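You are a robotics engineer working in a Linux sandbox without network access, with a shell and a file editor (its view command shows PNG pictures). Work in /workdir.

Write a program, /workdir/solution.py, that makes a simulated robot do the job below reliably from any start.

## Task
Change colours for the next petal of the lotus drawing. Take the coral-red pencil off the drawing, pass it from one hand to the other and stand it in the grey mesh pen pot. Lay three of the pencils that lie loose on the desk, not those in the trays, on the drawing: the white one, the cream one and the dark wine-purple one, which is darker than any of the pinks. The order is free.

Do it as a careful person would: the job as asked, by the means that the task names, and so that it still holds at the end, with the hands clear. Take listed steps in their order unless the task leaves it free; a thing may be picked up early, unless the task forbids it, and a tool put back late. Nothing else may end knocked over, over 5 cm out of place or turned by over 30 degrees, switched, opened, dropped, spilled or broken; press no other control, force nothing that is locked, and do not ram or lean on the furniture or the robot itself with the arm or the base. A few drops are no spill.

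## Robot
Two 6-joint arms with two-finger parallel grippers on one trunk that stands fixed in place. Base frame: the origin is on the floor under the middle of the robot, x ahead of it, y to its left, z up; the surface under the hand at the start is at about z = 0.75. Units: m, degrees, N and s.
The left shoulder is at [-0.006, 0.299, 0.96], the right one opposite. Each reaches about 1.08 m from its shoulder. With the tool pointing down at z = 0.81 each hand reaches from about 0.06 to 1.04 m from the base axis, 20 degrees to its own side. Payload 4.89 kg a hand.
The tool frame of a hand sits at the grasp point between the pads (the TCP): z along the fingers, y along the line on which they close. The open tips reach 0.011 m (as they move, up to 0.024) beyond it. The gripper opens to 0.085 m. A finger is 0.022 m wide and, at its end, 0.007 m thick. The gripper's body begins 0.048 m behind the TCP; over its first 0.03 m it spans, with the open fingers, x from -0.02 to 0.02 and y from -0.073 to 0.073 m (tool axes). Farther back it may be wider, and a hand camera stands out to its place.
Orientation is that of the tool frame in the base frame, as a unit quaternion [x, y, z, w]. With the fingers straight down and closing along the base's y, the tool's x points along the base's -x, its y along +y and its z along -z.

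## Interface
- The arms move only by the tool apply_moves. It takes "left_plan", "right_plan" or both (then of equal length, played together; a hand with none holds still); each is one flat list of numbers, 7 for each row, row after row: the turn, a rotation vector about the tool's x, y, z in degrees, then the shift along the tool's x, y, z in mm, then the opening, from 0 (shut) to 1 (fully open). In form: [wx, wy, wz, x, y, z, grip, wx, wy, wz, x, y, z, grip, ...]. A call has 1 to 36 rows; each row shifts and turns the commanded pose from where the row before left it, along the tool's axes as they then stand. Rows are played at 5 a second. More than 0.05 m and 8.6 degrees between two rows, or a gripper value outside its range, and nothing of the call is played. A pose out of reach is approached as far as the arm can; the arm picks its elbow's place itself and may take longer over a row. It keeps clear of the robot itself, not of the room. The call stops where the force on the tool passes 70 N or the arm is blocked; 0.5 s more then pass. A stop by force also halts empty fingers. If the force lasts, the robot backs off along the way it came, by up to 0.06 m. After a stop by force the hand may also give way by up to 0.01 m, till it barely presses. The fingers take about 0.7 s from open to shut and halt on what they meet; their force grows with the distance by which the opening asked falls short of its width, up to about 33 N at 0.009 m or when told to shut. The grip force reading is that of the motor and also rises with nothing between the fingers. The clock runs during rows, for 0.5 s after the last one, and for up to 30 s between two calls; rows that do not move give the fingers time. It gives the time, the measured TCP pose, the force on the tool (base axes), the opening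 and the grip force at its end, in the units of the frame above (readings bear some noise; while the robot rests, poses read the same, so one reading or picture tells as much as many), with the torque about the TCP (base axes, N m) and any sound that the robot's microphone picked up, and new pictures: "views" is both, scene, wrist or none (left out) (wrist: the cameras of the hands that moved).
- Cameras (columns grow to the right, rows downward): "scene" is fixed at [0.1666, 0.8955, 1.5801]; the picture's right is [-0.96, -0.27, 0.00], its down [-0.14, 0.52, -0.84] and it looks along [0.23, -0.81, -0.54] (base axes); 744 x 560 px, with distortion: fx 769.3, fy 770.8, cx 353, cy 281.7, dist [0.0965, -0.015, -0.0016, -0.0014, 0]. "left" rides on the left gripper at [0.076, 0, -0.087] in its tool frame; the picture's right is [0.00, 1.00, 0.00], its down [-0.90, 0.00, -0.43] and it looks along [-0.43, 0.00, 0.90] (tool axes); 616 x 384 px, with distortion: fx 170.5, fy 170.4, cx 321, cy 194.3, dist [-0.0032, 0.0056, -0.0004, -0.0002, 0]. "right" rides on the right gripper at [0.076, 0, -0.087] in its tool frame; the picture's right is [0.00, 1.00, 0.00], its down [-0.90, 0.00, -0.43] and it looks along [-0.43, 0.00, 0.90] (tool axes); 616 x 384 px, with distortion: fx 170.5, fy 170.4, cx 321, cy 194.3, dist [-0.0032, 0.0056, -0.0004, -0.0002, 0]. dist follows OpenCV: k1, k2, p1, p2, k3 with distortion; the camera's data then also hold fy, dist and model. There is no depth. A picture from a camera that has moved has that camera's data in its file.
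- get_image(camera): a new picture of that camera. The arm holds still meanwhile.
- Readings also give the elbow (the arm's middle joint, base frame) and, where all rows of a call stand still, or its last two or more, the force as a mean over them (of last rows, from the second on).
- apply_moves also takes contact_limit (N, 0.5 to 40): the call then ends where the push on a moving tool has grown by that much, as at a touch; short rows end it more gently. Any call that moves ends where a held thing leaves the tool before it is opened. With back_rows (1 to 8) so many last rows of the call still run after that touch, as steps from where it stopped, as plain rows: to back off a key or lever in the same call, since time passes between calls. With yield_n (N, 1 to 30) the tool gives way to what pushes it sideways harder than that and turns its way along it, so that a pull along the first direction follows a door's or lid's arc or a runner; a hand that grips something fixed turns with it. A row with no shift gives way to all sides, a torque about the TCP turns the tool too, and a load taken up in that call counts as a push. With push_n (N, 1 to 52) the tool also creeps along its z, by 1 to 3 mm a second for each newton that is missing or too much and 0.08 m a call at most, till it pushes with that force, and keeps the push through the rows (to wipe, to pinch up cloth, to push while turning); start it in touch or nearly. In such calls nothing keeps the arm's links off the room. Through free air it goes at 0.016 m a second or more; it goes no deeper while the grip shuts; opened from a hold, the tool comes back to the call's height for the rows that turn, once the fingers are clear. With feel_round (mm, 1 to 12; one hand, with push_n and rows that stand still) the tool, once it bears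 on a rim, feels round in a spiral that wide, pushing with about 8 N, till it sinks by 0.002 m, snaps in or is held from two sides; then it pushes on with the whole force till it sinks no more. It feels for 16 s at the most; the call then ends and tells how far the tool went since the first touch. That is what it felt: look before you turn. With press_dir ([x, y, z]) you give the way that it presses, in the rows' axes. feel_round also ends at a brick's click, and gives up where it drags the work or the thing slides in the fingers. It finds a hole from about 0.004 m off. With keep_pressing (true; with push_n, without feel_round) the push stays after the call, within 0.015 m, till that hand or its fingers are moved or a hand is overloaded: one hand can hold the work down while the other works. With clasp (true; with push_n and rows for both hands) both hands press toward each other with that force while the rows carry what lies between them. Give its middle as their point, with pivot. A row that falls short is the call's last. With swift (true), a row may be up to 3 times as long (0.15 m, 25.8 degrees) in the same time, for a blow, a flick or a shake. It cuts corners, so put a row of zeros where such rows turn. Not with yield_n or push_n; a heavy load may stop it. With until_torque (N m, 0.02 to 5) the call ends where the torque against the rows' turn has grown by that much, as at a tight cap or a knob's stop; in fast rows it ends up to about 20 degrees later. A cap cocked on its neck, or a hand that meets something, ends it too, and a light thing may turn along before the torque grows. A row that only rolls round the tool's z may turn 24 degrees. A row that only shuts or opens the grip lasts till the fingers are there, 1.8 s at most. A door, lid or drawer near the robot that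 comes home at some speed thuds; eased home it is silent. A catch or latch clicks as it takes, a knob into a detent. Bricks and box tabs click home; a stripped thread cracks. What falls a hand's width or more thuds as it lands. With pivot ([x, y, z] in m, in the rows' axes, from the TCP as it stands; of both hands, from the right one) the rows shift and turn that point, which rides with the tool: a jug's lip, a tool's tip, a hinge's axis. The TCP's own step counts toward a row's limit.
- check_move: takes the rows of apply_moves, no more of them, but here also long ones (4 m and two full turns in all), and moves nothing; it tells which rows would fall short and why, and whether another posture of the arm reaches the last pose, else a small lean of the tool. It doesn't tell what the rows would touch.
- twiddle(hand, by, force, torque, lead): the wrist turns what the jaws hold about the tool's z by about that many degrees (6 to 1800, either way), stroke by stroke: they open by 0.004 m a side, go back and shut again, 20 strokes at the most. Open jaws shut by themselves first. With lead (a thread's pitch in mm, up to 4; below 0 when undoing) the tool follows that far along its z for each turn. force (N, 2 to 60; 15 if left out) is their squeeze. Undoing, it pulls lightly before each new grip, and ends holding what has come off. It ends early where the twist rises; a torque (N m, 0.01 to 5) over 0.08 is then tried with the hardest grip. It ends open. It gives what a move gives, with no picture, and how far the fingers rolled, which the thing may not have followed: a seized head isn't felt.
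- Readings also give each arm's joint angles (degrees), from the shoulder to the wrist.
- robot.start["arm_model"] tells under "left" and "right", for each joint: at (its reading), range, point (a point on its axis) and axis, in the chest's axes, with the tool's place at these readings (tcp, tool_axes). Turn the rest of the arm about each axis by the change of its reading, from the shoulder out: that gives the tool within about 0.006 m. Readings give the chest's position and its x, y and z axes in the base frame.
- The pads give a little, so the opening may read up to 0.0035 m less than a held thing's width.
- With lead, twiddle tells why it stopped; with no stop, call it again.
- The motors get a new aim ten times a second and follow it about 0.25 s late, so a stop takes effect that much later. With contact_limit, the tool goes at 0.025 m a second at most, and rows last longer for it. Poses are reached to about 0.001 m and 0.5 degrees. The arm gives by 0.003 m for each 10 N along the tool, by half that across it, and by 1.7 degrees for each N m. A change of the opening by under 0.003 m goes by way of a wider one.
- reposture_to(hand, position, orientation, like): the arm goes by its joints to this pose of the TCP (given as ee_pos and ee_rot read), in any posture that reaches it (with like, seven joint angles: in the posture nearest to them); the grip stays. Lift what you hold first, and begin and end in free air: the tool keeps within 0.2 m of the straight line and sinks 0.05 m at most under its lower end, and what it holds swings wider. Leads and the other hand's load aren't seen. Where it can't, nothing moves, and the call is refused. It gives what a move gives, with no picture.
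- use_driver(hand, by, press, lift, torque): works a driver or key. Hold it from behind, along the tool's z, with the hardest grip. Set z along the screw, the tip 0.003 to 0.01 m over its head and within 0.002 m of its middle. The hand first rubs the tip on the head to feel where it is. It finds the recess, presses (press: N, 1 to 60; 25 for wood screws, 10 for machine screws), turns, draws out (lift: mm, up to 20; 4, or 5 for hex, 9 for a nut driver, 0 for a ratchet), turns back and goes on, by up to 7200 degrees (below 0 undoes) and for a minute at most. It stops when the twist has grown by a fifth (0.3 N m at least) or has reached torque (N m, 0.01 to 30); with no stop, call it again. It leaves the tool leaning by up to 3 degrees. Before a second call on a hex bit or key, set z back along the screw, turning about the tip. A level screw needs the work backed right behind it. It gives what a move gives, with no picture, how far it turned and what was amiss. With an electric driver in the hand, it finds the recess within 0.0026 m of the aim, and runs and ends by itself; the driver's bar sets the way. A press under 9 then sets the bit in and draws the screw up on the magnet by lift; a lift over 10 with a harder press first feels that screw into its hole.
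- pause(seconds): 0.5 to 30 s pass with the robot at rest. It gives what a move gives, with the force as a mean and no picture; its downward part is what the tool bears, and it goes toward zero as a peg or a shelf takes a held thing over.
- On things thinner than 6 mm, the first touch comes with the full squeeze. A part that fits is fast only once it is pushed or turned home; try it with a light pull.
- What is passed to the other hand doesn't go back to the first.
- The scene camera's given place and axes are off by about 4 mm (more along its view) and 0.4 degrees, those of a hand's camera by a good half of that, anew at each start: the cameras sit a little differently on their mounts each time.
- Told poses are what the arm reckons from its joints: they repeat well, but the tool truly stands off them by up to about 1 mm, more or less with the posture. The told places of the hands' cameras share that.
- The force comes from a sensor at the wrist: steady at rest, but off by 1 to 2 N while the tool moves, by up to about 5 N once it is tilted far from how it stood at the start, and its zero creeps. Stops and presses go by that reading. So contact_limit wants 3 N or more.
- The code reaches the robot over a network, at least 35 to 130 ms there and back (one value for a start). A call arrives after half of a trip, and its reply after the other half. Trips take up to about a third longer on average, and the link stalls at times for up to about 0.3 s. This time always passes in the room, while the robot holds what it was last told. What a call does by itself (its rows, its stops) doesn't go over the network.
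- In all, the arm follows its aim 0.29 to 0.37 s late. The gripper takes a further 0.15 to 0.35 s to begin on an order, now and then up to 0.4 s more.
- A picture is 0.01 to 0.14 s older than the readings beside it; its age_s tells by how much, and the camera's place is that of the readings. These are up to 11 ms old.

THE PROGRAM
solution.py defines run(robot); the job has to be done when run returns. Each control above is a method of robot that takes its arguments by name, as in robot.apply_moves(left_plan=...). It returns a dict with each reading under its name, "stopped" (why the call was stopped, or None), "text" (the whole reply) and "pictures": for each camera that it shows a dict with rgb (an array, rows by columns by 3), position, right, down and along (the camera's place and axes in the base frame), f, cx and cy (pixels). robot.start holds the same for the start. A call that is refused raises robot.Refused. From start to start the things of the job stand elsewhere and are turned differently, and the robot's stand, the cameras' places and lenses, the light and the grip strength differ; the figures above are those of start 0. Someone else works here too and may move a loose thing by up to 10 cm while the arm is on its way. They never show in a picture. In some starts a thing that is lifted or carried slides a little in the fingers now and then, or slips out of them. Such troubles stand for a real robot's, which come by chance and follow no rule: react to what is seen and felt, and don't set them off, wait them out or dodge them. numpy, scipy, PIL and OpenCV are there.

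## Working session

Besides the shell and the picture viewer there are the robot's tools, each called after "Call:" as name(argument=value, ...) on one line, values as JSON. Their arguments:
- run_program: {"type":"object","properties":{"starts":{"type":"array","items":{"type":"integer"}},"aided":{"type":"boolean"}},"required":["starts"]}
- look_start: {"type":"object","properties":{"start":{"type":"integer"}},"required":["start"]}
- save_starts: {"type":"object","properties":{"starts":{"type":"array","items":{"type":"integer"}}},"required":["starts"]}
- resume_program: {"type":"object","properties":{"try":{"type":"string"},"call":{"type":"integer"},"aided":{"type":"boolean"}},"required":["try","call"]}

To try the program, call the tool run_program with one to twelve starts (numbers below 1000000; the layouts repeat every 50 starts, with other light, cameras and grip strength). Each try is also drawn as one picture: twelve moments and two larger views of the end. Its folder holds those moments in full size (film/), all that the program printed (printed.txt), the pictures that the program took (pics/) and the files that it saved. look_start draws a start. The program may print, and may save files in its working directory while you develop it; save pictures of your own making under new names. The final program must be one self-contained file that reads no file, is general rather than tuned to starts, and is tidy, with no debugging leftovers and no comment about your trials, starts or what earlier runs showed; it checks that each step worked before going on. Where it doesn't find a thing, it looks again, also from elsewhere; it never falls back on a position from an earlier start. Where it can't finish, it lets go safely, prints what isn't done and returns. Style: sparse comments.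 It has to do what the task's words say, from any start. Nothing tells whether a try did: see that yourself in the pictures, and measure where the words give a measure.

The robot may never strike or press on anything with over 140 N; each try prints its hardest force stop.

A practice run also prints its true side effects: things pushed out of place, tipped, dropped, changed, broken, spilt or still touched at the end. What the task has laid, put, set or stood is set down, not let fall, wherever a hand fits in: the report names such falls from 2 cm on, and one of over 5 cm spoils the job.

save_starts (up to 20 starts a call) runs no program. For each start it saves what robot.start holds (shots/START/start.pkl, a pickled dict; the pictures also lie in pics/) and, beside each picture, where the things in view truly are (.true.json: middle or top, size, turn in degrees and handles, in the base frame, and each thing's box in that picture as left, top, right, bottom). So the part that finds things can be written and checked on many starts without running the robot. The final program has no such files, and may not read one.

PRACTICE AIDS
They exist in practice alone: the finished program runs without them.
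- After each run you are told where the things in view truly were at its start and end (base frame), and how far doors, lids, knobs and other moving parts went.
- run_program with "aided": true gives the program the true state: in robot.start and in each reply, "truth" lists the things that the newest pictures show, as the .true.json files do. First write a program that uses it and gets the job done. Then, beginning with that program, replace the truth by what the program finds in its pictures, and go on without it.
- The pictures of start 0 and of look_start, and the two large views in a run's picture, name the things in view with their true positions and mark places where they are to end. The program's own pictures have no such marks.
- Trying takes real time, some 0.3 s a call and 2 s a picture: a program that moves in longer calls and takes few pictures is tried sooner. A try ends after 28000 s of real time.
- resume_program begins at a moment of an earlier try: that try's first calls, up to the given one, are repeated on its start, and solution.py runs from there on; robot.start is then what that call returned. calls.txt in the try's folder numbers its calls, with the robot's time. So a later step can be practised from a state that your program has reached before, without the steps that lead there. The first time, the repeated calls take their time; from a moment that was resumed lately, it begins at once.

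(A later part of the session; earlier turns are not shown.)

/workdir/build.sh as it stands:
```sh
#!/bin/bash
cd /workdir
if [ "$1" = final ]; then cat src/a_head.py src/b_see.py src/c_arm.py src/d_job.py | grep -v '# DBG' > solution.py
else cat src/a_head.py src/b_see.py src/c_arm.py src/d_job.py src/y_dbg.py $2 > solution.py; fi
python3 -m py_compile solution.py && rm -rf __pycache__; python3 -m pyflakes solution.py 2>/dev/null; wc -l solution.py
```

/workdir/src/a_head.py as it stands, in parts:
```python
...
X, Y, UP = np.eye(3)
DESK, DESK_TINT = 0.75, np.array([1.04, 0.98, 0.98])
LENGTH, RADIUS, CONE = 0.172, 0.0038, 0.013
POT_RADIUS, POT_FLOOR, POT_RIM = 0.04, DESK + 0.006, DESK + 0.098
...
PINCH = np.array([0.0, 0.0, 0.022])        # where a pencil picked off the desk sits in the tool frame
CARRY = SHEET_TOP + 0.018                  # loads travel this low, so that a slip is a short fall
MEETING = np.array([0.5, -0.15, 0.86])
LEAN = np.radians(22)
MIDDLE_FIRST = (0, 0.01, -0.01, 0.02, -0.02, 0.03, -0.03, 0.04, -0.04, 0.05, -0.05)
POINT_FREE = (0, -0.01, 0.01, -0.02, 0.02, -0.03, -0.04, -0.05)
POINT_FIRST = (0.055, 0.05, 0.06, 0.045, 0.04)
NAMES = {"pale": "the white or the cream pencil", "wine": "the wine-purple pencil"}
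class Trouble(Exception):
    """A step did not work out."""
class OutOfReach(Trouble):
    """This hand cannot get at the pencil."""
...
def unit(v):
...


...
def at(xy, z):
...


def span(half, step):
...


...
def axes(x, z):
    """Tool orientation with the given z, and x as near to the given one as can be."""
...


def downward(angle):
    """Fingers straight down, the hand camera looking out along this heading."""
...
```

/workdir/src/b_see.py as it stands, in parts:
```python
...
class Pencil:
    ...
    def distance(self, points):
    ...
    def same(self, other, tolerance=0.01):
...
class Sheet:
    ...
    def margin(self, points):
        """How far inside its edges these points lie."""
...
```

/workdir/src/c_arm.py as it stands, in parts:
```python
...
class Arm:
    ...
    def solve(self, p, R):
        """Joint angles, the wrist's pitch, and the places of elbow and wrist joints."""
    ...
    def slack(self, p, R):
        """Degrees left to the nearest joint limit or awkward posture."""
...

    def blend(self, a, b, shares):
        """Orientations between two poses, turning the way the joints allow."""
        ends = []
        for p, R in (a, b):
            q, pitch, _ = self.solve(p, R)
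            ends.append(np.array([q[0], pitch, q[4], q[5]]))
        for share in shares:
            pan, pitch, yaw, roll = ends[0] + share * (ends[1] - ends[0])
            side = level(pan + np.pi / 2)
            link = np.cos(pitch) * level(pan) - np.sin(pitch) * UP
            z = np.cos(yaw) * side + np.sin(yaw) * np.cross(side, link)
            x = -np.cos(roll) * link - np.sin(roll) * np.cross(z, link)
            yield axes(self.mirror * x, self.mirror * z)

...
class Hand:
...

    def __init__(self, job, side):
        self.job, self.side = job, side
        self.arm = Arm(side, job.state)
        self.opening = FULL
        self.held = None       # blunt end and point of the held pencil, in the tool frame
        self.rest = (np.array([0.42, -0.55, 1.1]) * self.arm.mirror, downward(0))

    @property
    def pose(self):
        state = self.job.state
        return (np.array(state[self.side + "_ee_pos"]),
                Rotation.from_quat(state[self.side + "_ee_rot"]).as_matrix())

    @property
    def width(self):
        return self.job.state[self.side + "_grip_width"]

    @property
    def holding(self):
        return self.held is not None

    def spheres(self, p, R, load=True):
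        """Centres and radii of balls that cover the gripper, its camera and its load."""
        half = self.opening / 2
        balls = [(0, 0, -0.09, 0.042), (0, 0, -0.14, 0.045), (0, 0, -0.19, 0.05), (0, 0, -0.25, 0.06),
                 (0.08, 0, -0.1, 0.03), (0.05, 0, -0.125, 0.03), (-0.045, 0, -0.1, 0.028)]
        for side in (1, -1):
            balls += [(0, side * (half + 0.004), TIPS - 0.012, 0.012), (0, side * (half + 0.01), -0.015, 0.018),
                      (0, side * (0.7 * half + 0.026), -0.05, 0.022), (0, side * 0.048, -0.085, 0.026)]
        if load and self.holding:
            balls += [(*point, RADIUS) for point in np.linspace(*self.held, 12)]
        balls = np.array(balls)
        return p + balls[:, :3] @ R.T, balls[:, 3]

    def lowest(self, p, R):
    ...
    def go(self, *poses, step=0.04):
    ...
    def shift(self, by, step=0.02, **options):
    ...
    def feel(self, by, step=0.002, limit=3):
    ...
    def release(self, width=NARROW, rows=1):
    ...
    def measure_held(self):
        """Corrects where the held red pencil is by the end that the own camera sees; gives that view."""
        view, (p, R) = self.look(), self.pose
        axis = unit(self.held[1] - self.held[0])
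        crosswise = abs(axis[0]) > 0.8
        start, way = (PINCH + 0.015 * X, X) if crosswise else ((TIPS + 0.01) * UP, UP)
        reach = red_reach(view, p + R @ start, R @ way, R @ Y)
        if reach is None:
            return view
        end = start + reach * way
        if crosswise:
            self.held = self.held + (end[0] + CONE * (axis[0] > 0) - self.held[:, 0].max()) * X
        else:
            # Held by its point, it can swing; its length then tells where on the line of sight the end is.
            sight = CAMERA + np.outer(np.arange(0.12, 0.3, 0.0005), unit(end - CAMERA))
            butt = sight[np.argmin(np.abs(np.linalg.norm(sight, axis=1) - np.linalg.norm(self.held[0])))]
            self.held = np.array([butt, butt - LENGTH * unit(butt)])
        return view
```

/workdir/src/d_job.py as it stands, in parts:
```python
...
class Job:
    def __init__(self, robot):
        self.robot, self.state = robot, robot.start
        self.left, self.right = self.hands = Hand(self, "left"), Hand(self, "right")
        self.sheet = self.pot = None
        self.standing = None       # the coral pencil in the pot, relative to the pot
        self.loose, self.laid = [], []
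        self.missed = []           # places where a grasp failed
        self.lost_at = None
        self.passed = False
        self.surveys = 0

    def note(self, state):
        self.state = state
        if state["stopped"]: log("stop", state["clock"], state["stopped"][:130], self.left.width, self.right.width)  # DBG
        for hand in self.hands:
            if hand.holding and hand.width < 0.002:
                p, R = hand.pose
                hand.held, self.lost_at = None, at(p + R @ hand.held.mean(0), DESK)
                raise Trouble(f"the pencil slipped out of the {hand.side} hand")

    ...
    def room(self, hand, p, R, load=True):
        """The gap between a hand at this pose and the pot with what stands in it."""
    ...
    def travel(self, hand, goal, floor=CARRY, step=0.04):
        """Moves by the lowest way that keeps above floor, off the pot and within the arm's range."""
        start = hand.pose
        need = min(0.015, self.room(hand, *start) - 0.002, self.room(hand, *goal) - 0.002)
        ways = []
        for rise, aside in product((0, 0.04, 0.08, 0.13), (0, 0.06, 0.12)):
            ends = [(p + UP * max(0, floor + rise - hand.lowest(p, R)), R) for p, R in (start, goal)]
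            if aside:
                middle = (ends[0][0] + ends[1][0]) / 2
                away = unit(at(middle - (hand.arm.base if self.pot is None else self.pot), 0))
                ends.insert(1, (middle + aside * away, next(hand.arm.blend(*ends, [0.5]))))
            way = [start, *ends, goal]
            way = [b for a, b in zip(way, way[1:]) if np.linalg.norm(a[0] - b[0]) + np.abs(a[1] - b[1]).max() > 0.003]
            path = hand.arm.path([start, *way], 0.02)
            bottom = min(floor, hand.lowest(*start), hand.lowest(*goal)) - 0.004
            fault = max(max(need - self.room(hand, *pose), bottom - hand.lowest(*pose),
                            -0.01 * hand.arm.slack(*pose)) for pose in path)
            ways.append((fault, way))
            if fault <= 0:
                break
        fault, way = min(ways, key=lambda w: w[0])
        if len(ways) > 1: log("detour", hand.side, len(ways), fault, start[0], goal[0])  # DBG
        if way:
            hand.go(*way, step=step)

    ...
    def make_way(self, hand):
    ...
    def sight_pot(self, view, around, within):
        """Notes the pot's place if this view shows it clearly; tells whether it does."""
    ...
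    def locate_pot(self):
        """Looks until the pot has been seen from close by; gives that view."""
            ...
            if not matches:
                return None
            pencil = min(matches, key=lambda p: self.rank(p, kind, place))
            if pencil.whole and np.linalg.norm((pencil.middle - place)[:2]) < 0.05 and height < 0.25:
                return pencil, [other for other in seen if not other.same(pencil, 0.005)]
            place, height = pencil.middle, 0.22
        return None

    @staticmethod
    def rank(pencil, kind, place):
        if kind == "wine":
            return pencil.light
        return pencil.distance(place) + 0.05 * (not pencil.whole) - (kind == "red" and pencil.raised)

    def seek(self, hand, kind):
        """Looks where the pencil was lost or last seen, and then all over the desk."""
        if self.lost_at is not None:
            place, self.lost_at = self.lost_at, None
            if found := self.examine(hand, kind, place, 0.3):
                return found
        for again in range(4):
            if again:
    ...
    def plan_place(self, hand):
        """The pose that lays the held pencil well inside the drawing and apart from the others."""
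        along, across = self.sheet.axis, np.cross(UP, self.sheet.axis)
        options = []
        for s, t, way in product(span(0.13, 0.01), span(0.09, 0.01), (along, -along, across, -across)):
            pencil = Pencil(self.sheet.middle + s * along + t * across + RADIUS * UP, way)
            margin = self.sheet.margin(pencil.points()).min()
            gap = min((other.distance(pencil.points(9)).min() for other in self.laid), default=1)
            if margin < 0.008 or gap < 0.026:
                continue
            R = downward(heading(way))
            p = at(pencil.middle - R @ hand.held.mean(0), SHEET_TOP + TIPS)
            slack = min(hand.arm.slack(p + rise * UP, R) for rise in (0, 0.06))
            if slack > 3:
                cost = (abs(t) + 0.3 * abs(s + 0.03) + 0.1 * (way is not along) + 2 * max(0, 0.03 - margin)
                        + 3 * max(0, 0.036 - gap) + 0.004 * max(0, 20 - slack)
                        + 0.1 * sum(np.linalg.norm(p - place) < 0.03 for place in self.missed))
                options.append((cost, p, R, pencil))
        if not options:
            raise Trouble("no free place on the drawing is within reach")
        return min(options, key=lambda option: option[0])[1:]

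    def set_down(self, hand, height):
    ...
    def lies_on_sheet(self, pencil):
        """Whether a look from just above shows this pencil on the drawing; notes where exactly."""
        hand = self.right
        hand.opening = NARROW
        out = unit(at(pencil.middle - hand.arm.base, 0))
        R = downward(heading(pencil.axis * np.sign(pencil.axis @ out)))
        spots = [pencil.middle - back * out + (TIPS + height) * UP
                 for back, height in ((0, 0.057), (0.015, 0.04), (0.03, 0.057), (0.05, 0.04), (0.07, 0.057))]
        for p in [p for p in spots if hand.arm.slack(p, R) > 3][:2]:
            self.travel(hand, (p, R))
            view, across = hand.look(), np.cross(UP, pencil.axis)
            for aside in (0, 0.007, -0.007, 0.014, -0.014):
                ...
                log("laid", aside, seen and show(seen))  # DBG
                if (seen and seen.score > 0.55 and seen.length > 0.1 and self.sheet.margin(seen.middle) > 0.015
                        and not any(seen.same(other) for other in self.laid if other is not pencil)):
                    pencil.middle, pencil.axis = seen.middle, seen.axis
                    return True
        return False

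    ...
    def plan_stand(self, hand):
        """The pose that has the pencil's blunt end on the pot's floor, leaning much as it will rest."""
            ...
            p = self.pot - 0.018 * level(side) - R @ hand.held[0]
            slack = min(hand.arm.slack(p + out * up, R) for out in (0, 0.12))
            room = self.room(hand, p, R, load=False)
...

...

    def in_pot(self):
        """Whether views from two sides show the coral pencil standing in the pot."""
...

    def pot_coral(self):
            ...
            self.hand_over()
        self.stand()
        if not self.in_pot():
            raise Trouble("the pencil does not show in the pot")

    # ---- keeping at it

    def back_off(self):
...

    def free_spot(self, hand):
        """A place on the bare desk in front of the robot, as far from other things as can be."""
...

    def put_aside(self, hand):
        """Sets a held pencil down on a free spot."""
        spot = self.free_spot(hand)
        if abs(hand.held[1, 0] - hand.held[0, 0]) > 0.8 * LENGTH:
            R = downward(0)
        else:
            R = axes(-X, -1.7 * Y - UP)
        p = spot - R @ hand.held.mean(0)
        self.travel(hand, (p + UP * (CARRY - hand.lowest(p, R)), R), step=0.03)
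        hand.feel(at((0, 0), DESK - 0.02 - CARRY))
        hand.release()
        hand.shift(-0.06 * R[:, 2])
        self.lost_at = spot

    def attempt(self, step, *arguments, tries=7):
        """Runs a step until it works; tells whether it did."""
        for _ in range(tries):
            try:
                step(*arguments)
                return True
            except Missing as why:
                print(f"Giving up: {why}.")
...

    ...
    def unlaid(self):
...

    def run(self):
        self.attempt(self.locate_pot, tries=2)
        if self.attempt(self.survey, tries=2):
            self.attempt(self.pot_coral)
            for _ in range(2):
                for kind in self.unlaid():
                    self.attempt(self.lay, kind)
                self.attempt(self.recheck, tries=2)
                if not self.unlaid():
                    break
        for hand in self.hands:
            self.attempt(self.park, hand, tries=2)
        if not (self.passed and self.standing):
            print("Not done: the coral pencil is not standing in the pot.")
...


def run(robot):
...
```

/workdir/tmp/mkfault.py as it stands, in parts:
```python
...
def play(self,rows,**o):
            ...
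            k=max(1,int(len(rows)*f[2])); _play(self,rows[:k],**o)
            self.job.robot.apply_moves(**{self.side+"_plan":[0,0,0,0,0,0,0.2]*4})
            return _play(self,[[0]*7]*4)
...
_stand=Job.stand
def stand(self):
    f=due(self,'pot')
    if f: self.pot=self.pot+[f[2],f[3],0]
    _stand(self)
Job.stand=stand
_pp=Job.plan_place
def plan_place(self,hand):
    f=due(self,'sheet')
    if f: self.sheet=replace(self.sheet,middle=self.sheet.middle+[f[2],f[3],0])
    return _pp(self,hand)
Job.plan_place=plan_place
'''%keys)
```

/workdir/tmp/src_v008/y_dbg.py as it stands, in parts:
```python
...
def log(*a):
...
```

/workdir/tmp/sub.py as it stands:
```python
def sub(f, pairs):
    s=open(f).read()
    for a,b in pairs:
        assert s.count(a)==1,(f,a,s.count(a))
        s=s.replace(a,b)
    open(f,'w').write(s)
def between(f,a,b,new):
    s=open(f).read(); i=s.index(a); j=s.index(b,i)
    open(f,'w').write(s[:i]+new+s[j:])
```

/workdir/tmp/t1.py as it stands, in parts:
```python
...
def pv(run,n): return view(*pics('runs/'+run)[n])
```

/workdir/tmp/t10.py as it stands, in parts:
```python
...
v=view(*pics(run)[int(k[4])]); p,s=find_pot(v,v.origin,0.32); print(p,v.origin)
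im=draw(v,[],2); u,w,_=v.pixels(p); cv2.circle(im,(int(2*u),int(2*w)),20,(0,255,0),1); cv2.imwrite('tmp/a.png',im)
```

```bash
cd /workdir && grep -v "^pot\|False$\|^  map" runs/009_start21/log.txt | cut -c1-150 | sed -n '191,215p'; echo; grep -v "^pot\|False$\|^  map\|^locate" runs/009_start10/log.txt | cut -c1-140 | sed -n '/PIC 48/,$p' | head -36; echo;  grep -v "False$\|^  map\|^locate" runs/009_start7/log.txt | cut -c1-140 | sed -n '/^offer/,$p' | head -30; grep -n "INJECT\|TROUBLE" runs/009_start[47]/log.txt
```

```text
stop 366.4 stopped in row 11 (right hand): the force on the tool changed by as much as was asked; the commanded pose now lies on the row's li 0.0848 0
touch [-0.0003 -0.0005  0.0012]
PIC 82 right 371.5 0.008 [ 0.8652 -0.0584  0.8166]
over [ 0.865  -0.0593  0.7964] Sheet(middle=array([ 0.949, -0.075,  0.772]), axis=array([0.9877, 0.1564, 0.    ]), score=0.5534106230086149)
stop 374.7 stopped in row 12 (right hand): the force on the tool changed by as much as was asked; the commanded pose now lies on the row's li 0.0848 0
down 0.0016000000000000458 0.0077
PIC 83 right 379.7 0.0221 [ 0.9001 -0.0566  0.8403]
laid 0 pale [ 0.915 -0.053  0.776] 11° L160 w4.5 c[163 148 122] h-1.69 l4.38 a0.00 s0.84 W
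detour right 12 0.02 [ 0.9001 -0.0566  0.8403] [ 0.8103 -0.1288  1.0834]
TROUBLE 381.7 the right arm fell short
detour right 12 0.02 [ 0.8961 -0.0582  0.8943] [ 0.8103 -0.1288  1.0834]
PIC 84 right 386.3 0.0851 [ 0.8102 -0.1299  1.0841]
sheet Sheet(middle=array([ 0.949, -0.075,  0.772]), axis=array([0.9848, 0.1736, 0.    ]), score=0.903360762237265)
PIC 85 right 388.9 0.0221 [ 0.8999 -0.0877  0.8559]
laid 0 pale [ 0.902 -0.092  0.776] -170° L164 w5.5 c[162 155 152] h-0.45 l4.15 a0.00 s0.78 W
PIC 86 right 390.1 0.0221 [ 0.9161 -0.1228  0.858 ]
laid 0 wine [ 0.916 -0.123  0.776] 10° L168 w7.5 c[101  28  51] h0.32 l2.50 a0.00 s0.89 W
PIC 87 right 391.2 0.0221 [ 0.9022 -0.0585  0.8395]
laid 0 pale [ 0.915 -0.053  0.776] 11° L164 w5.0 c[161 147 121] h-1.75 l4.29 a0.02 s0.84 W
detour right 12 0.02 [ 0.9022 -0.0585  0.8395] [ 0.42 -0.55  1.1 ]
TROUBLE 392.5 the right arm fell short
detour right 12 0.02 [ 0.8979 -0.0603  0.8856] [ 0.42 -0.55  1.1 ]

PIC 48 left 182.9 0.0848 [0.4662 0.051  0.9936]
PIC 49 left 185.4 0.0848 [0.606  0.0502 0.9931]
PIC 50 right 194.1 0.0851 [ 0.8554 -0.1313  1.0621]
sheet Sheet(middle=array([ 0.895, -0.12 ,  0.772]), axis=array([0.9848, 0.1736, 0.    ]), score=0.9140003019788556)
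PIC 51 right 197.4 0.0851 [0.7657 0.0492 0.9928]
PIC 52 right 200.1 0.0851 [0.6166 0.0504 0.9933]
PIC 53 right 202.6 0.0851 [0.4661 0.0503 0.9936]
PIC 54 left 209.0 0.0848 [0.4656 0.4497 0.993 ]
PIC 55 left 212.3 0.0848 [0.6067 0.4497 0.9928]
PIC 56 left 216.5 0.0848 [0.3858 0.2533 0.8882]
  near red [0.343 0.28  0.754] 174° L158 w5.5 c[224  90  99] h0.07 l4.00 a0.67 s0.86 W True
PIC 57 left 218.6 0.0216 [0.2885 0.2856 0.8143]
aim red [0.345 0.28  0.754] 175° L164 w6.5 c[234  89  99] h0.07 l4.04 a0.82 s0.87 W [0.2885 0.2857 0.7744] 0.022
TROUBLE 229.0 something lies under the fingers
PIC 58 left 234.3 0.0851 [0.5607 0.2743 1.0062]
PIC 59 left 236.4 0.0851 [0.5608 0.2603 1.0062]
PIC 60 left 238.5 0.0851 [0.5603 0.2744 1.007 ]
PIC 61 left 240.5 0.0851 [0.5698 0.2911 1.0064]
PIC 62 left 242.4 0.0851 [0.3874 0.2587 0.9636]
  near red [0.343 0.28  0.754] 174° L158 w5.5 c[224  99 106] h0.06 l3.72 a0.67 s0.85 W True
PIC 63 left 244.0 0.0851 [0.3927 0.2553 0.8867]
  near red [0.343 0.281 0.754] 175° L158 w5.0 c[223  91  99] h0.06 l4.02 a0.67 s0.86 W True
PIC 64 left 246.1 0.0224 [0.2982 0.2847 0.8145]
aim red [0.339 0.28  0.754] 174° L176 w6.0 c[225  79  89] h0.07 l4.06 a0.79 s0.86 W [0.2985 0.2849 0.7744] 0.022
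touch [ 0.0003 -0.     -0.0064]
detour left 4 -0.001999999999999889 [0.2985 0.2838 0.8154] [0.528  0.2897 0.9959]
PIC 65 left 258.9 0.0076 [0.5286 0.29   0.9957]
PIC 66 left 262.4 0.0076 [0.5602 0.277  1.0066]
PIC 67 left 266.7 0.0076 [0.5277 0.2899 0.9932]
PIC 68 left 271.1 0.0076 [0.5599 0.2762 1.0066]
PIC 69 left 274.4 0.0076 [0.5282 0.2889 0.9932]
PIC 70 left 277.9 0.0076 [0.5576 0.2763 1.0063]
PIC 71 left 281.3 0.0076 [0.5276 0.2893 0.9938]
PIC 72 left 284.8 0.0076 [0.5574 0.2772 1.0064]
TROUBLE 284.8 the pot does not keep still
PIC 73 left 289.3 0.0076 [0.5291 0.2888 0.9946]

offer [ 0.087 -0.085] 0.822261757320828 -0.0008846153846153848 0.15384615384615388
detour left 4 -0.002 [ 0.4994 -0.1041  0.9084] [0.384  0.2674 1.012 ]
INJECT ['stand', 1, 1.0]
PIC 11 left 65.1 0.008 [0.3838 0.2685 1.0116]
pot [0.384 0.176 0.756] 0.68
entry [[ 0.0083  0.      0.1557]
 [-0.0009  0.     -0.016 ]] [ 0.0002 -0.0071  0.0003] [0.     0.3746 0.9272]
stop 72.7 stopped in row 6 (left hand): the force on the tool changed by as much as was asked; the commanded pose now lies on the row's line
stood 0.014946382209018247
PIC 12 left 80.8 0.0851 [0.3645 0.191  1.0069]
pot [0.384 0.176 0.756] 0.7
PIC 13 left 83.0 0.0851 [0.3593 0.1749 1.0058]
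pot [0.384 0.174 0.756] 0.72
standing [0.3902 0.191  0.8309] [-0.0586  0.5587  0.8273] 1.0
INJECT ['early', 2, 0.07, 0.07]
PIC 14 right 88.2 0.0851 [ 0.5514 -0.3889  0.8868]
pot [ 0.184 -0.026  0.756] 0.0
  near pale [ 0.424 -0.458  0.754] 113° L177 w7.5 c[257 253 244] h-2.13 l3.41 a1.00 s0.89 W True
PIC 15 right 89.9 0.0851 [ 0.48   -0.4641  0.8862]
pot [ 0.184 -0.026  0.756] 0.0
  near pale [ 0.426 -0.456  0.754] 113° L176 w7.0 c[241 241 238] h-2.57 l3.66 a1.00 s0.90 W True
PIC 16 right 92.6 0.022 [ 0.4262 -0.4564  0.8145]
aim pale [ 0.43  -0.456  0.754] 113° L178 w7.5 c[169 164 161] h-0.59 l3.77 a1.00 s0.91 W [ 0.4259 -0.4555  0.7744] 0.022
stop 96.5 stopped in row 11 (right hand): the force on the tool changed by as much as was asked; the commanded pose now lies on the row's li
touch [ 0.0003  0.0005 -0.0004]
INJECT ['sheet', 1, -0.05, 0.05]
PIC 17 right 105.6 0.0076 [ 0.814  -0.1325  0.8178]
over [ 0.8125 -0.1292  0.7964] Sheet(middle=array([ 0.89 , -0.184,  0.772]), axis=array([0.9903, 0.1392, 0.    ]), score=0.49116911867406954
PIC 18 right 108.2 0.0076 [ 0.86   -0.1874  0.8166]
over [ 0.8603 -0.1882  0.7964] Sheet(middle=array([ 0.89 , -0.169,  0.772]), axis=array([0.9848, 0.1736, 0.    ]), score=0.48268759057904426
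runs/009_start4/log.txt:30:INJECT ['hand_over', 1, 1.0]
runs/009_start4/log.txt:31:TROUBLE 39.5 the pencil slipped out of the right hand
runs/009_start4/log.txt:52:INJECT ['pot', 1, 0.06, -0.07]
runs/009_start4/log.txt:106:INJECT ['lay', 3, 1.0]
runs/009_start4/log.txt:107:TROUBLE 175.1 the pencil slipped out of the right hand
runs/009_start7/log.txt:35:INJECT ['stand', 1, 1.0]
runs/009_start7/log.txt:48:INJECT ['early', 2, 0.07, 0.07]
runs/009_start7/log.txt:61:INJECT ['sheet', 1, -0.05, 0.05]
runs/009_start7/log.txt:81:INJECT ['late', 3, 0.05, -0.05]
runs/009_start7/log.txt:84:TROUBLE 123.4 the pencil has been moved
```

```bash
cd /workdir && PYTHONPATH=tmp python3 - <<'EOF'
from sub import *
f='src/d_job.py'
sub('src/a_head.py',[("POINT_FIRST = (0.055, 0.05, 0.06, 0.045, 0.04)","POINT_FIRST = (0.055, 0.05, 0.06, 0.045, 0.04, *MIDDLE_FIRST[:-4])"),
("LEAN = np.radians(22)\n","LEAN, ENTRY = np.radians(22), 0.135        # the slant and the length of the way into the pot\n")])
sub('src/c_arm.py',[
('''    def blend(self''','''    def drawn_in(self, p, R):
        """This pose, brought as much nearer to the shoulder as it needs to leave the elbow bent."""
        for _ in range(30):
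            if self.solve(p, R)[0][2] < np.radians(10):
                p = p - 0.005 * unit(at(p - self.base, 0))
        return p, R

    def blend(self'''),
('''    def spheres(self''','''    @property
    def crosswise(self):
        return abs(self.held[1, 0] - self.held[0, 0]) > 0.8 * LENGTH

    def spheres(self'''),
('''        axis = unit(self.held[1] - self.held[0])
        crosswise = abs(axis[0]) > 0.8
        start, way = (PINCH + 0.015 * X, X) if crosswise''','''        start, way = (PINCH + 0.015 * X, X) if self.crosswise'''),
('''        if crosswise:
            self.held = self.held + (end[0] + CONE * (axis[0] > 0) - self.held[:, 0].max()) * X
''','''        if self.crosswise:
            self.held = self.held + (end[0] + CONE * (self.held[1, 0] > 0) - self.held[:, 0].max()) * X
'''),
])
sub(f,[
("ends = [(p + UP * max(0, floor + rise - hand.lowest(p, R)), R) for p, R in (start, goal)]",
 "ends = [hand.arm.drawn_in(p + UP * max(0, floor + rise - hand.lowest(p, R)), R) for p, R in (start, goal)]"),
('''                if (seen and seen.score > 0.55 and seen.length > 0.1 and self.sheet.margin(seen.middle) > 0.015
                        and not any(seen.same(other) for other in self.laid if other is not pencil)):
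                    pencil.middle, pencil.axis = seen.middle, seen.axis
''','''                if (seen and seen.score > 0.55 and self.sheet.margin(seen.middle) > 0.015
                        and not any(seen.same(other) for other in self.laid if other is not pencil)):
                    pencil.middle = pencil.middle + across * ((seen.middle - pencil.middle) @ across)
'''),
('''    @staticmethod
    def rank(pencil, kind, place):
        if kind == "wine":
            return pencil.light
        return pencil.distance(place) + 0.05 * (not pencil.whole) - (kind == "red" and pencil.raised)
''','''    def rank(self, pencil, kind, place):
        """The darkest is the wine-purple one; otherwise the nearest, and a lost one before one that lay there."""
        if kind == "wine":
            return pencil.light
        return (pencil.distance(place) + 0.05 * (not pencil.whole) - (kind == "red" and pencil.raised)
                + 0.1 * any(pencil.same(other) for other in self.loose))
'''),
('''        if not options:
            raise Trouble("the pot is out of reach")
        return min(options, key=lambda option: option[0])[1:]
''','''        if not options:
            raise OutOfReach("the pot is out of reach with this hold")
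        return min(options, key=lambda option: option[0])[1:]
'''),
("for out in (0, 0.12))","for out in (0, ENTRY))"),
('''        self.stand()
        if not self.in_pot():''','''        try:
            self.stand()
        except OutOfReach:
            self.put_aside(self.left)
            raise
        if not self.in_pot():'''),
])
between(f,"    def stand(self):","    def in_pot(",'''    def stand(self):
        hand = self.left
        trusted = hand.crosswise       # held so, the pencil goes in with the pot out of the camera's sight
        for _ in range(5):
            p, R, up = self.plan_stand(hand)
            self.travel(hand, (p + ENTRY * up, R), POT_RIM + 0.015, step=0.03)
            if self.sight_pot(hand.measure_held(), self.pot, 0.14) or trusted:
                p, R, up = self.plan_stand(hand)
                log("entry", hand.held.ravel(), p + ENTRY * up - hand.pose[0], up)  # DBG
                if np.linalg.norm(p + ENTRY * up - hand.pose[0]) > 0.025:
                    continue
                hand.go((p + ENTRY * up, R), step=0.015)
                if not hand.feel((0.025 - ENTRY) * up, step=0.005):
                    hand.feel(-0.055 * up, step=0.003)
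                log("stood", (hand.pose[0] - p) @ up)  # DBG
                if (hand.pose[0] - p) @ up < 0.045:
                    hand.release(0.07, rows=8)
                    hand.shift(-0.06 * R[:, 2])
                    self.lost_at = at(self.pot, DESK)
                    return
                hand.go((p + ENTRY * up, R), step=0.015)
            self.locate_pot()
            trusted = True
        raise OutOfReach("the pencil does not go into the pot with this hold")

''')
between(f,"    def free_spot(","    def attempt(",'''    def put_aside(self, hand):
        """Sets a held pencil down on the bare desk in front of the robot, as far from other things as can be."""
        R = downward(0) if hand.crosswise else axes(-X, -2.5 * Y - UP)
        ends = hand.held @ R.T
        options = []
        for xy in product((0.47, 0.52), span(0.28, 0.04)):
            p = at(xy - ends.mean(0)[:2], DESK - ends[:, 2].min() + RADIUS)
            line = p + np.linspace(*ends, 9)
            gaps = [other.distance(line).min() for other in self.loose] + [-self.sheet.margin(line).max()]
            if hand.arm.slack(p, R) > 5:
                options.append((min(*gaps, self.room(hand, p, R), 0.1) - 0.05 * np.linalg.norm(p - hand.pose[0]), p))
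        p = max(options, key=lambda option: option[0])[1]
        self.make_way(hand)
        self.travel(hand, (p + (CARRY - DESK) * UP, R), step=0.03)
        hand.feel((DESK - CARRY - 0.01) * UP)
        hand.shift(0.0015 * UP)
        hand.release()
        hand.shift(-0.06 * R[:, 2])
        self.lost_at = at(p + ends.mean(0), DESK)

''')
between(f,"    def run(self):","        for hand in self.hands:\n            self.attempt(self.park",'''    def run(self):
        self.attempt(self.locate_pot, tries=2)
        if self.attempt(self.survey, tries=2):
            for _ in range(2):
                if self.pot is not None and not self.standing:
                    self.attempt(self.pot_coral)
                for kind in self.unlaid():
                    self.attempt(self.lay, kind)
                self.attempt(self.recheck, tries=2)
''' + '''                if self.standing and not self.unlaid():
                    break
''')
EOF
sed -n '/def in_pot/,/def pot_coral/p' src/d_job.py
sed -i 's/\[0,0,0,0,0,0,0.2\]\*4/[0,0,0,0,0,0,0.25]*7/' tmp/mkfault.py
python3 tmp/mkfault.py "{21:[('stand',1,0.3),('lay',1,0.5)],10:[('stand',1,0.7),('lay',2,0.85)],12:[('stand',1,0.5),('lay',3,0.7)],7:[('stand',1,1.0),('lay',1,0.92)]}" && ./build.sh dev tmp/fault.py
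```

```text
    def in_pot(self):
        """Whether views from two sides show the coral pencil standing in the pot."""
        self.standing = self.standing or Pencil(0.08 * UP, UP)
        for turn in (0.7, -0.7):
            sights = [(self.locate_pot(), self.pot)]
            way = heading(self.pot - self.left.arm.base) + turn
            sights.append((self.look_at(self.left, self.pot, 0.32, way, tilt=12), self.pot))
            if found := find_standing(sights):
                self.standing = replace(found, middle=found.middle - self.pot)
                log("standing", found.middle, found.axis, found.score)  # DBG
                self.lost_at = None
                return True
        self.standing = None
        return False

    def pot_coral(self):
1157 solution.py
```

```bash
cd /workdir && PYTHONPATH=tmp python3 - <<'EOF'
from sub import *
f='src/d_job.py'
sub(f,[
("        self.passed = False\n","        self.passed = self.potted = False\n"),
("                self.lost_at = None\n                return True\n        self.standing = None","                self.lost_at, self.potted = None, True\n                return True\n        self.standing = None"),
("if self.pot is not None and not self.standing:","if self.pot is not None and not self.potted:"),
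("if self.standing and not self.unlaid():","if self.potted and not self.unlaid():"),
("        if not (self.passed and self.standing):","        if not self.potted:"),
])
EOF
./build.sh dev tmp/fault.py
```

```text
1157 solution.py
```

Call:
run_program(starts=[21,10,12,7])

```text
start 21: the program ran to its end; ended at 224 s after 145 calls; force stops 0; side effects: none; picture: runs/010_start21/film.png
truly, at the start (base frame, m): neon coral pencil middle [0.929, -0.165, 0.776], turned -104.0 degrees; pen pot middle [0.42, 0.395, 0.799], turned -123.0 degrees; white pencil middle [0.57, -0.381, 0.754], turned -110.0 degrees; lotus drawing middle [0.946, -0.072, 0.772], its own corners [[0.776, 0.016, 0.772], [0.816, -0.212, 0.772], [1.116, -0.16, 0.772], [1.076, 0.068, 0.772]], 100% lying open; cream pencil middle [0.485, 0.079, 0.754], turned -128.0 degrees; mulberry pencil middle [0.629, -0.145, 0.754], turned -87.0 degrees; pumpkin pencil middle [0.767, 0.19, 0.757], turned -104.0 degrees; blush pencil middle [0.775, 0.189, 0.757], turned -104.0 degrees; peach pencil middle [0.783, 0.186, 0.757], turned -104.0 degrees; salmon pencil middle [0.791, 0.184, 0.757], turned -104.0 degrees; amber pencil middle [0.756, 0.09, 0.754], turned -12.0 degrees; burnt umber pencil middle [0.752, 0.074, 0.754], turned -12.0 degrees; sunflower pencil middle [0.763, 0.063, 0.754], turned -11.0 degrees; lemon yellow pencil middle [0.757, 0.055, 0.754], turned -11.0 degrees; yellow ochre pencil middle [0.777, 0.077, 0.754], turned -12.0 degrees; jasmine yellow pencil middle [0.838, 0.172, 0.757], turned -104.0 degrees
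truly, at the end (base frame, m): neon coral pencil middle [0.416, 0.405, 0.826], turned -61.0 degrees; pen pot middle [0.423, 0.391, 0.799], turned -122.0 degrees; white pencil middle [0.898, -0.083, 0.776], turned -170.0 degrees; lotus drawing middle [0.946, -0.072, 0.772], its own corners [[0.776, 0.015, 0.772], [0.816, -0.212, 0.772], [1.117, -0.159, 0.772], [1.076, 0.068, 0.772]], 100% lying open; cream pencil middle [0.913, -0.121, 0.776], turned -170.0 degrees; mulberry pencil middle [0.924, -0.159, 0.776], turned -170.0 degrees
truly, parts that move: sketchbook cover turns from 0 (shut) to 185 (open) degrees: -0 at the start, -0 to -0 on the way, -0 at the end; binder clip's jaw turns from 0 (shut) to 40 (open) degrees: -0 at the start, -0 to -0 on the way, -0 at the end; swatch book cover turns from 0 (shut) to 185 (open) degrees: -0 at the start, -0 to -0 on the way, -0 at the end
Trying again: the pencil slipped out of the left hand.
Trying again: the pencil slipped out of the right hand.

start 10: the program ran to its end; ended at 237 s after 145 calls; force stops 0; side effects: none; picture: runs/010_start10/film.png
truly, at the start (base frame, m): neon coral pencil middle [0.879, -0.215, 0.776], turned -104.0 degrees; pen pot middle [0.586, 0.271, 0.799], turned -52.0 degrees; white pencil middle [0.519, -0.35, 0.754], turned -117.0 degrees; lotus drawing middle [0.896, -0.122, 0.772], its own corners [[0.726, -0.034, 0.772], [0.766, -0.262, 0.772], [1.066, -0.21, 0.772], [1.026, 0.018, 0.772]], 100% lying open; cream pencil middle [0.402, -0.017, 0.754], turned -76.0 degrees; mulberry pencil middle [0.397, -0.3, 0.754], turned -124.0 degrees; tangerine pencil middle [0.626, -0.446, 0.754], turned -88.0 degrees; pumpkin pencil middle [0.717,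 0.14, 0.757], turned -104.0 degrees; amber pencil middle [0.706, 0.04, 0.754], turned -12.0 degrees; magenta pencil middle [0.652, -0.438, 0.754], turned -91.0 degrees; burnt umber pencil middle [0.702, 0.024, 0.754], turned -12.0 degrees; blush pencil middle [0.725, 0.139, 0.757], turned -104.0 degrees; peach pencil middle [0.733, 0.136, 0.757], turned -104.0 degrees; lemon yellow pencil middle [0.707, 0.005, 0.754], turned -11.0 degrees; rose pink pencil middle [0.678, -0.43, 0.754], turned -87.0 degrees; sunflower pencil middle [0.713, 0.013, 0.754], turned -11.0 degrees
truly, at the end (base frame, m): neon coral pencil middle [0.596, 0.259, 0.826], turned 126.0 degrees; pen pot middle [0.586, 0.272, 0.799], turned -52.0 degrees; white pencil middle [0.873, -0.137, 0.776], turned 175.0 degrees; lotus drawing middle [0.897, -0.124, 0.772], its own corners [[0.727, -0.036, 0.772], [0.767, -0.264, 0.772], [1.067, -0.211, 0.772], [1.027, 0.017, 0.772]], 100% lying open; cream pencil middle [0.879, -0.165, 0.776], turned -171.0 degrees; mulberry pencil middle [0.857, -0.086, 0.776], turned -170.0 degrees; tangerine pencil middle [0.626, -0.446, 0.754], turned -88.0 degrees; magenta pencil middle [0.652, -0.438, 0.754], turned -91.0 degrees; binder clip middle [0.697, 0.588, 0.757], turned -60.0 degrees; eraser middle [0.7, -0.6, 0.756], turned -65.0 degrees; rose pink pencil middle [0.678, -0.43, 0.754], turned -87.0 degrees
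truly, parts that move: binder clip's jaw turns from 0 (shut) to 40 (open) degrees: -0 at the start, -0 to -0 on the way, -0 at the end; sketchbook cover turns from 0 (shut) to 185 (open) degrees: -0 at the start, -0 to -0 on the way, -0 at the end; swatch book cover turns from 0 (shut) to 185 (open) degrees: -0 at the start, -0 to -0 on the way, -0 at the end
Trying again: the pencil slipped out of the left hand.
Trying again: the pencil slipped out of the right hand.

start 12: the program ran to its end; ended at 234 s after 145 calls; force stops 0; side effects: none; picture: runs/010_start12/film.png
truly, at the start (base frame, m): neon coral pencil middle [0.879, -0.265, 0.776], turned -104.0 degrees; pen pot middle [0.612, 0.364, 0.799], turned 115.0 degrees; white pencil middle [0.468, -0.319, 0.754], turned 70.0 degrees; lotus drawing middle [0.896, -0.172, 0.772], its own corners [[0.726, -0.084, 0.772], [0.766, -0.312, 0.772], [1.066, -0.26, 0.772], [1.026, -0.032, 0.772]], 100% lying open; cream pencil middle [0.496, 0.031, 0.754], turned 45.0 degrees; mulberry pencil middle [0.53, -0.327, 0.754], turned 93.0 degrees; magenta pencil middle [0.652, -0.488, 0.754], turned -91.0 degrees; tangerine pencil middle [0.626, -0.496, 0.754], turned -88.0 degrees; rose pink pencil middle [0.678, -0.48, 0.754], turned -87.0 degrees; spruce pencil middle [0.776, -0.354, 0.754], turned 28.0 degrees; jet black pencil middle [0.789, -0.466, 0.768], turned 93.0 degrees; olive green pencil middle [0.792, -0.378, 0.754], turned 21.0 degrees; peat pencil middle [0.797, -0.465, 0.768], turned 93.0 degrees; carmine pencil middle [0.657, -0.17, 0.754], turned -92.0 degrees; iron grey pencil middle [0.805, -0.466, 0.768], turned 93.0 degrees; leaf green pencil middle [0.803,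 -0.363, 0.754], turned 21.0 degrees
truly, at the end (base frame, m): neon coral pencil middle [0.599, 0.372, 0.826], turned -35.0 degrees; pen pot middle [0.613, 0.363, 0.799], turned 115.0 degrees; white pencil middle [0.865, -0.173, 0.776], turned 8.0 degrees; lotus drawing middle [0.897, -0.172, 0.772], its own corners [[0.726, -0.085, 0.772], [0.766, -0.312, 0.772], [1.067, -0.26, 0.772], [1.027, -0.032, 0.772]], 100% lying open; cream pencil middle [0.874, -0.214, 0.776], turned 9.0 degrees; mulberry pencil middle [0.87, -0.132, 0.776], turned 10.0 degrees; tangerine pencil middle [0.626, -0.496, 0.754], turned -88.0 degrees; magenta pencil middle [0.652, -0.488, 0.754], turned -91.0 degrees; rose pink pencil middle [0.678, -0.48, 0.754], turned -87.0 degrees; binder clip's jaw middle [0.701, 0.541, 0.766], turned to -0.0 degrees (shut 0.0, open 40.0); binder clip middle [0.697, 0.538, 0.757], turned -60.0 degrees
truly, parts that move: binder clip's jaw turns from 0 (shut) to 40 (open) degrees: -0 at the start, -0 to -0 on the way, -0 at the end; binder clip's jaw turns from 0 (shut) to 40 (open) degrees: -0 at the start, -0 to -0 on the way, -0 at the end; binder clip's jaw turns from 0 (shut) to 40 (open) degrees: -0 at the start, -0 to -0 on the way, -0 at the end; sketchbook cover turns from 0 (shut) to 185 (open) degrees: -0 at the start, -0 to -0 on the way, -0 at the end
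Trying again: the pencil slipped out of the left hand.
Trying again: the pencil slipped out of the right hand.

start 7: the program ran to its end; ended at 417 s after 247 calls; force stops 0; side effects: none; picture: runs/010_start7/film.png
truly, at the start (base frame, m): neon coral pencil middle [0.879, -0.265, 0.776], turned -104.0 degrees; pen pot middle [0.386, 0.179, 0.799], turned -109.0 degrees; white pencil middle [0.429, -0.456, 0.754], turned -66.0 degrees; lotus drawing middle [0.896, -0.172, 0.772], its own corners [[0.726, -0.084, 0.772], [0.766, -0.312, 0.772], [1.066, -0.26, 0.772], [1.026, -0.032, 0.772]], 100% lying open; cream pencil middle [0.506, -0.04, 0.754], turned -95.0 degrees; mulberry pencil middle [0.42, -0.009, 0.754], turned 54.0 degrees; pumpkin pencil middle [0.717, 0.09, 0.757], turned -104.0 degrees; blush pencil middle [0.725, 0.089, 0.757], turned -104.0 degrees; amber pencil middle [0.706, -0.01, 0.754], turned -12.0 degrees; burnt umber pencil middle [0.702, -0.026, 0.754], turned -12.0 degrees; peach pencil middle [0.733, 0.086, 0.757], turned -104.0 degrees; salmon pencil middle [0.741, 0.084, 0.757], turned -104.0 degrees; lemon yellow pencil middle [0.707, -0.045, 0.754], turned -11.0 degrees; sunflower pencil middle [0.713, -0.037, 0.754], turned -11.0 degrees; yellow ochre pencil middle [0.727, -0.023, 0.754], turned -12.0 degrees; jasmine yellow pencil middle [0.788, 0.072, 0.757], turned -104.0 degrees
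truly, at the end (base frame, m): neon coral pencil middle [0.382, 0.192, 0.826], turned -86.0 degrees; pen pot middle [0.386, 0.175, 0.799], turned -109.0 degrees; white pencil middle [0.816, -0.21, 0.776], turned 1.0 degrees; lotus drawing middle [0.896, -0.172, 0.772], its own corners [[0.725, -0.085, 0.772], [0.766, -0.312, 0.772], [1.066, -0.259, 0.772], [1.026, -0.031, 0.772]], 100% lying open; cream pencil middle [0.864, -0.178, 0.776], turned -170.0 degrees; mulberry pencil middle [0.872, -0.224, 0.776], turned 8.0 degrees; tangerine pencil middle [0.626, -0.496, 0.754], turned -88.0 degrees; magenta pencil middle [0.652, -0.488, 0.754], turned -91.0 degrees; binder clip's jaw middle [0.701, 0.541, 0.766], turned to -0.0 degrees (shut 0.0, open 40.0); rose pink pencil middle [0.678, -0.48, 0.754], turned -87.0 degrees; binder clip middle [0.697, 0.538, 0.757], turned -60.0 degrees
truly, parts that move: binder clip's jaw turns from 0 (shut) to 40 (open) degrees: -0 at the start, -0 to -0 on the way, -0 at the end; sketchbook cover turns from 0 (shut) to 185 (open) degrees: -0 at the start, -0 to -0 on the way, -0 at the end; binder clip's jaw turns from 0 (shut) to 40 (open) degrees: -0 at the start, -0 to -0 on the way, -0 at the end; binder clip's jaw turns from 0 (shut) to 40 (open) degrees: -0 at the start, -0 to -0 on the way, -0 at the end; swatch book cover turns from 0 (shut) to 185 (open) degrees: -0 at the start, -0 to -0 on the way, -0 at the end; shavings drawer slides from 0 (shut) to 82 (open) mm: 0 at the start, 0 to 0 on the way, 0 at the end
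Trying again: the pencil slipped out of the left hand.
Trying again: the pencil slipped out of the right hand.
Giving up: no pale pencil is to be found.
Giving up: no pale pencil is to be found.
Not done: the white or the cream pencil is not on the drawing.
```

```bash
cd /workdir && grep -v "^pot\|^locate" runs/010_start7/log.txt | cut -c1-140 | sed -n '/INJECT/,$p' | grep -v "red" | head -60; cat > tmp/t9.py <<'EOF'
from t1 import *
run=sys.argv[1]; ims=[]
for n in map(int,sys.argv[2:]):
    v=pv(run,n); im=v.rgb[:,:,::-1].clip(0,255).astype(np.uint8).copy(); cv2.putText(im,str(n),(5,20),0,0.7,(0,255,0),2); ims.append(im)
if len(ims)%2: ims.append(ims[0]*0)
cv2.imwrite('tmp/a.png',np.vstack([np.hstack(ims[i:i+2]) for i in range(0,len(ims),2)]))
EOF
```

```text
INJECT ['stand', 1, 1.0]
TROUBLE 66.8 the pencil slipped out of the left hand
PIC 11 left 71.7 0.0851 [0.3636 0.1968 1.007 ]
PIC 12 left 73.7 0.0851 [0.357  0.1789 1.0067]
PIC 13 left 76.0 0.0851 [0.3646 0.1929 1.0065]
PIC 14 left 78.1 0.0851 [0.3755 0.2047 1.0068]
PIC 15 left 80.5 0.0851 [0.4263 0.2224 0.9629]
PIC 16 left 82.5 0.0851 [0.433  0.319  0.8869]
PIC 17 left 85.8 0.022 [0.3792 0.3884 0.8159]
stop 89.7 stopped in row 11 (left hand): the force on the tool changed by as much as was asked; the commanded pose now lies on the row's lin
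touch [-0.0003 -0.0001 -0.0001]
detour left 2 -0.0040000000000000036 [0.3784 0.388  0.8171] [0.384  0.245  1.0201]
PIC 18 left 97.4 0.0076 [0.3861 0.2447 1.0198]
entry [-0.141  0.     0.022  0.031  0.     0.022] [-0.0021  0.0003  0.0003] [0.     0.3746 0.9272]
stop 106.8 stopped in row 12 (left hand): the force on the tool changed by as much as was asked; the commanded pose now lies on the row's li
stood -0.002765742152241302
PIC 19 left 116.6 0.0851 [0.3641 0.195  1.0069]
PIC 20 left 118.7 0.0851 [0.3586 0.1747 1.0064]
standing [0.3814 0.1905 0.8302] [0.0032 0.5736 0.8191] 1.0
PIC 21 right 123.6 0.0851 [ 0.4819 -0.4698  0.8873]
  near pale [ 0.426 -0.456  0.754] 114° L174 w7.5 c[244 244 239] h-4.35 l3.68 a1.00 s0.90 W True
  near pale [ 0.314 -0.466  0.754] -94° L81 w5.5 c[237 208 170] h-1.35 l3.57 a0.99 s0.86 W False
PIC 22 right 126.4 0.0224 [ 0.4253 -0.456   0.8137]
aim pale [ 0.43  -0.456  0.754] 113° L178 w7.5 c[176 169 167] h-0.34 l3.78 a1.00 s0.91 W [ 0.4258 -0.4557  0.7744] 0.022
stop 130.3 stopped in row 11 (right hand): the force on the tool changed by as much as was asked; the commanded pose now lies on the row's l
touch [ 0.     -0.0004 -0.0005]
INJECT ['lay', 1, 0.92]
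TROUBLE 144.6 the pencil slipped out of the right hand
PIC 23 right 149.6 0.0851 [ 0.8624 -0.1991  0.963 ]
PIC 24 right 152.9 0.0851 [ 0.546  -0.0032  0.8872]
  near pale [ 0.503 -0.042  0.754] 85° L171 w6.0 c[214 199 166] h-2.04 l4.25 a1.00 s0.91 W True
  near wine [ 0.421 -0.002  0.754] 54° L158 w5.5 c[118  35  66] h0.37 l2.35 a1.00 s0.78 part False
PIC 25 right 155.4 0.0224 [ 0.504  -0.0428  0.8153]
aim pale [ 0.504 -0.041  0.754] 85° L171 w7.0 c[259 247 221] h-2.32 l3.71 a1.00 s0.90 W [ 0.5032 -0.0424  0.7744] 0.022
stop 159.3 stopped in row 11 (right hand): the force on the tool changed by as much as was asked; the commanded pose now lies on the row's l
touch [-0.0001  0.     -0.0006]
PIC 26 right 167.2 0.0076 [ 0.8624 -0.1797  0.8166]
over [ 0.8625 -0.1792  0.7964] Sheet(middle=array([ 0.889, -0.168,  0.772]), axis=array([0.9816, 0.1908, 0.    ]), score=0.3883629340098597)
stop 170.6 stopped in row 12 (right hand): the force on the tool changed by as much as was asked; the commanded pose now lies on the row's l
down 0.000500000000000056 0.0076
PIC 27 right 175.4 0.0217 [ 0.8626 -0.1794  0.8575]
laid 0 pale [ 0.861 -0.18   0.776] 11° L165 w5.5 c[137 125 104] h-1.75 l3.87 a0.00 s0.80 W
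PIC 28 right 177.6 0.0847 [ 0.8541 -0.1844  1.0624]
sheet Sheet(middle=array([ 0.892, -0.174,  0.772]), axis=array([0.9848, 0.1736, 0.    ]), score=0.7511586343981151)
PIC 29 right 180.7 0.0847 [ 0.7671 -0.351   0.9939]
PIC 30 right 183.5 0.0847 [ 0.6164 -0.3501  0.9925]
PIC 31 right 186.1 0.0847 [ 0.4659 -0.3491  0.9927]
PIC 32 left 192.3 0.0851 [0.4657 0.0496 0.9926]
PIC 33 left 194.8 0.0851 [0.6063 0.0499 0.9939]
  map pale [ 0.838 -0.184  0.776] 11° L117 w6.5 c[175 158 128] h-1.66 l3.55 a0.00 s0.81 W
  map wine [ 0.42  -0.008  0.754] -126° L169 w6.5 c[136  43  77] h0.37 l2.21 a1.00 s0.75 W
  map pale [0.331 0.222 0.754] -80° L62 w6.0 c[142 140 142] h0.74 l2.31 a0.63 s0.75 W
PIC 34 right 203.2 0.0847 [ 0.8517 -0.183   1.0612]
sheet Sheet(middle=array([ 0.892, -0.174,  0.772]), axis=array([0.9848, 0.1736, 0.    ]), score=0.7696597495857512)
PIC 35 right 206.8 0.0847 [0.7649 0.0488 0.9929]
PIC 36 right 209.7 0.0847 [0.617  0.0497 0.9929]
PIC 37 right 212.2 0.0847 [0.4665 0.0497 0.9938]
PIC 38 left 218.6 0.0851 [0.466  0.4492 0.9928]
PIC 39 left 221.8 0.0851 [0.6057 0.4511 0.9937]
  map pale [ 0.858 -0.182  0.776] 10° L164 w5.0 c[177 164 142] h-1.67 l4.55 a0.00 s0.77 W
```

```bash
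cd /workdir && python3 tmp/t9.py 010_start7 23 26 28 29
```

```text
(no output)
```

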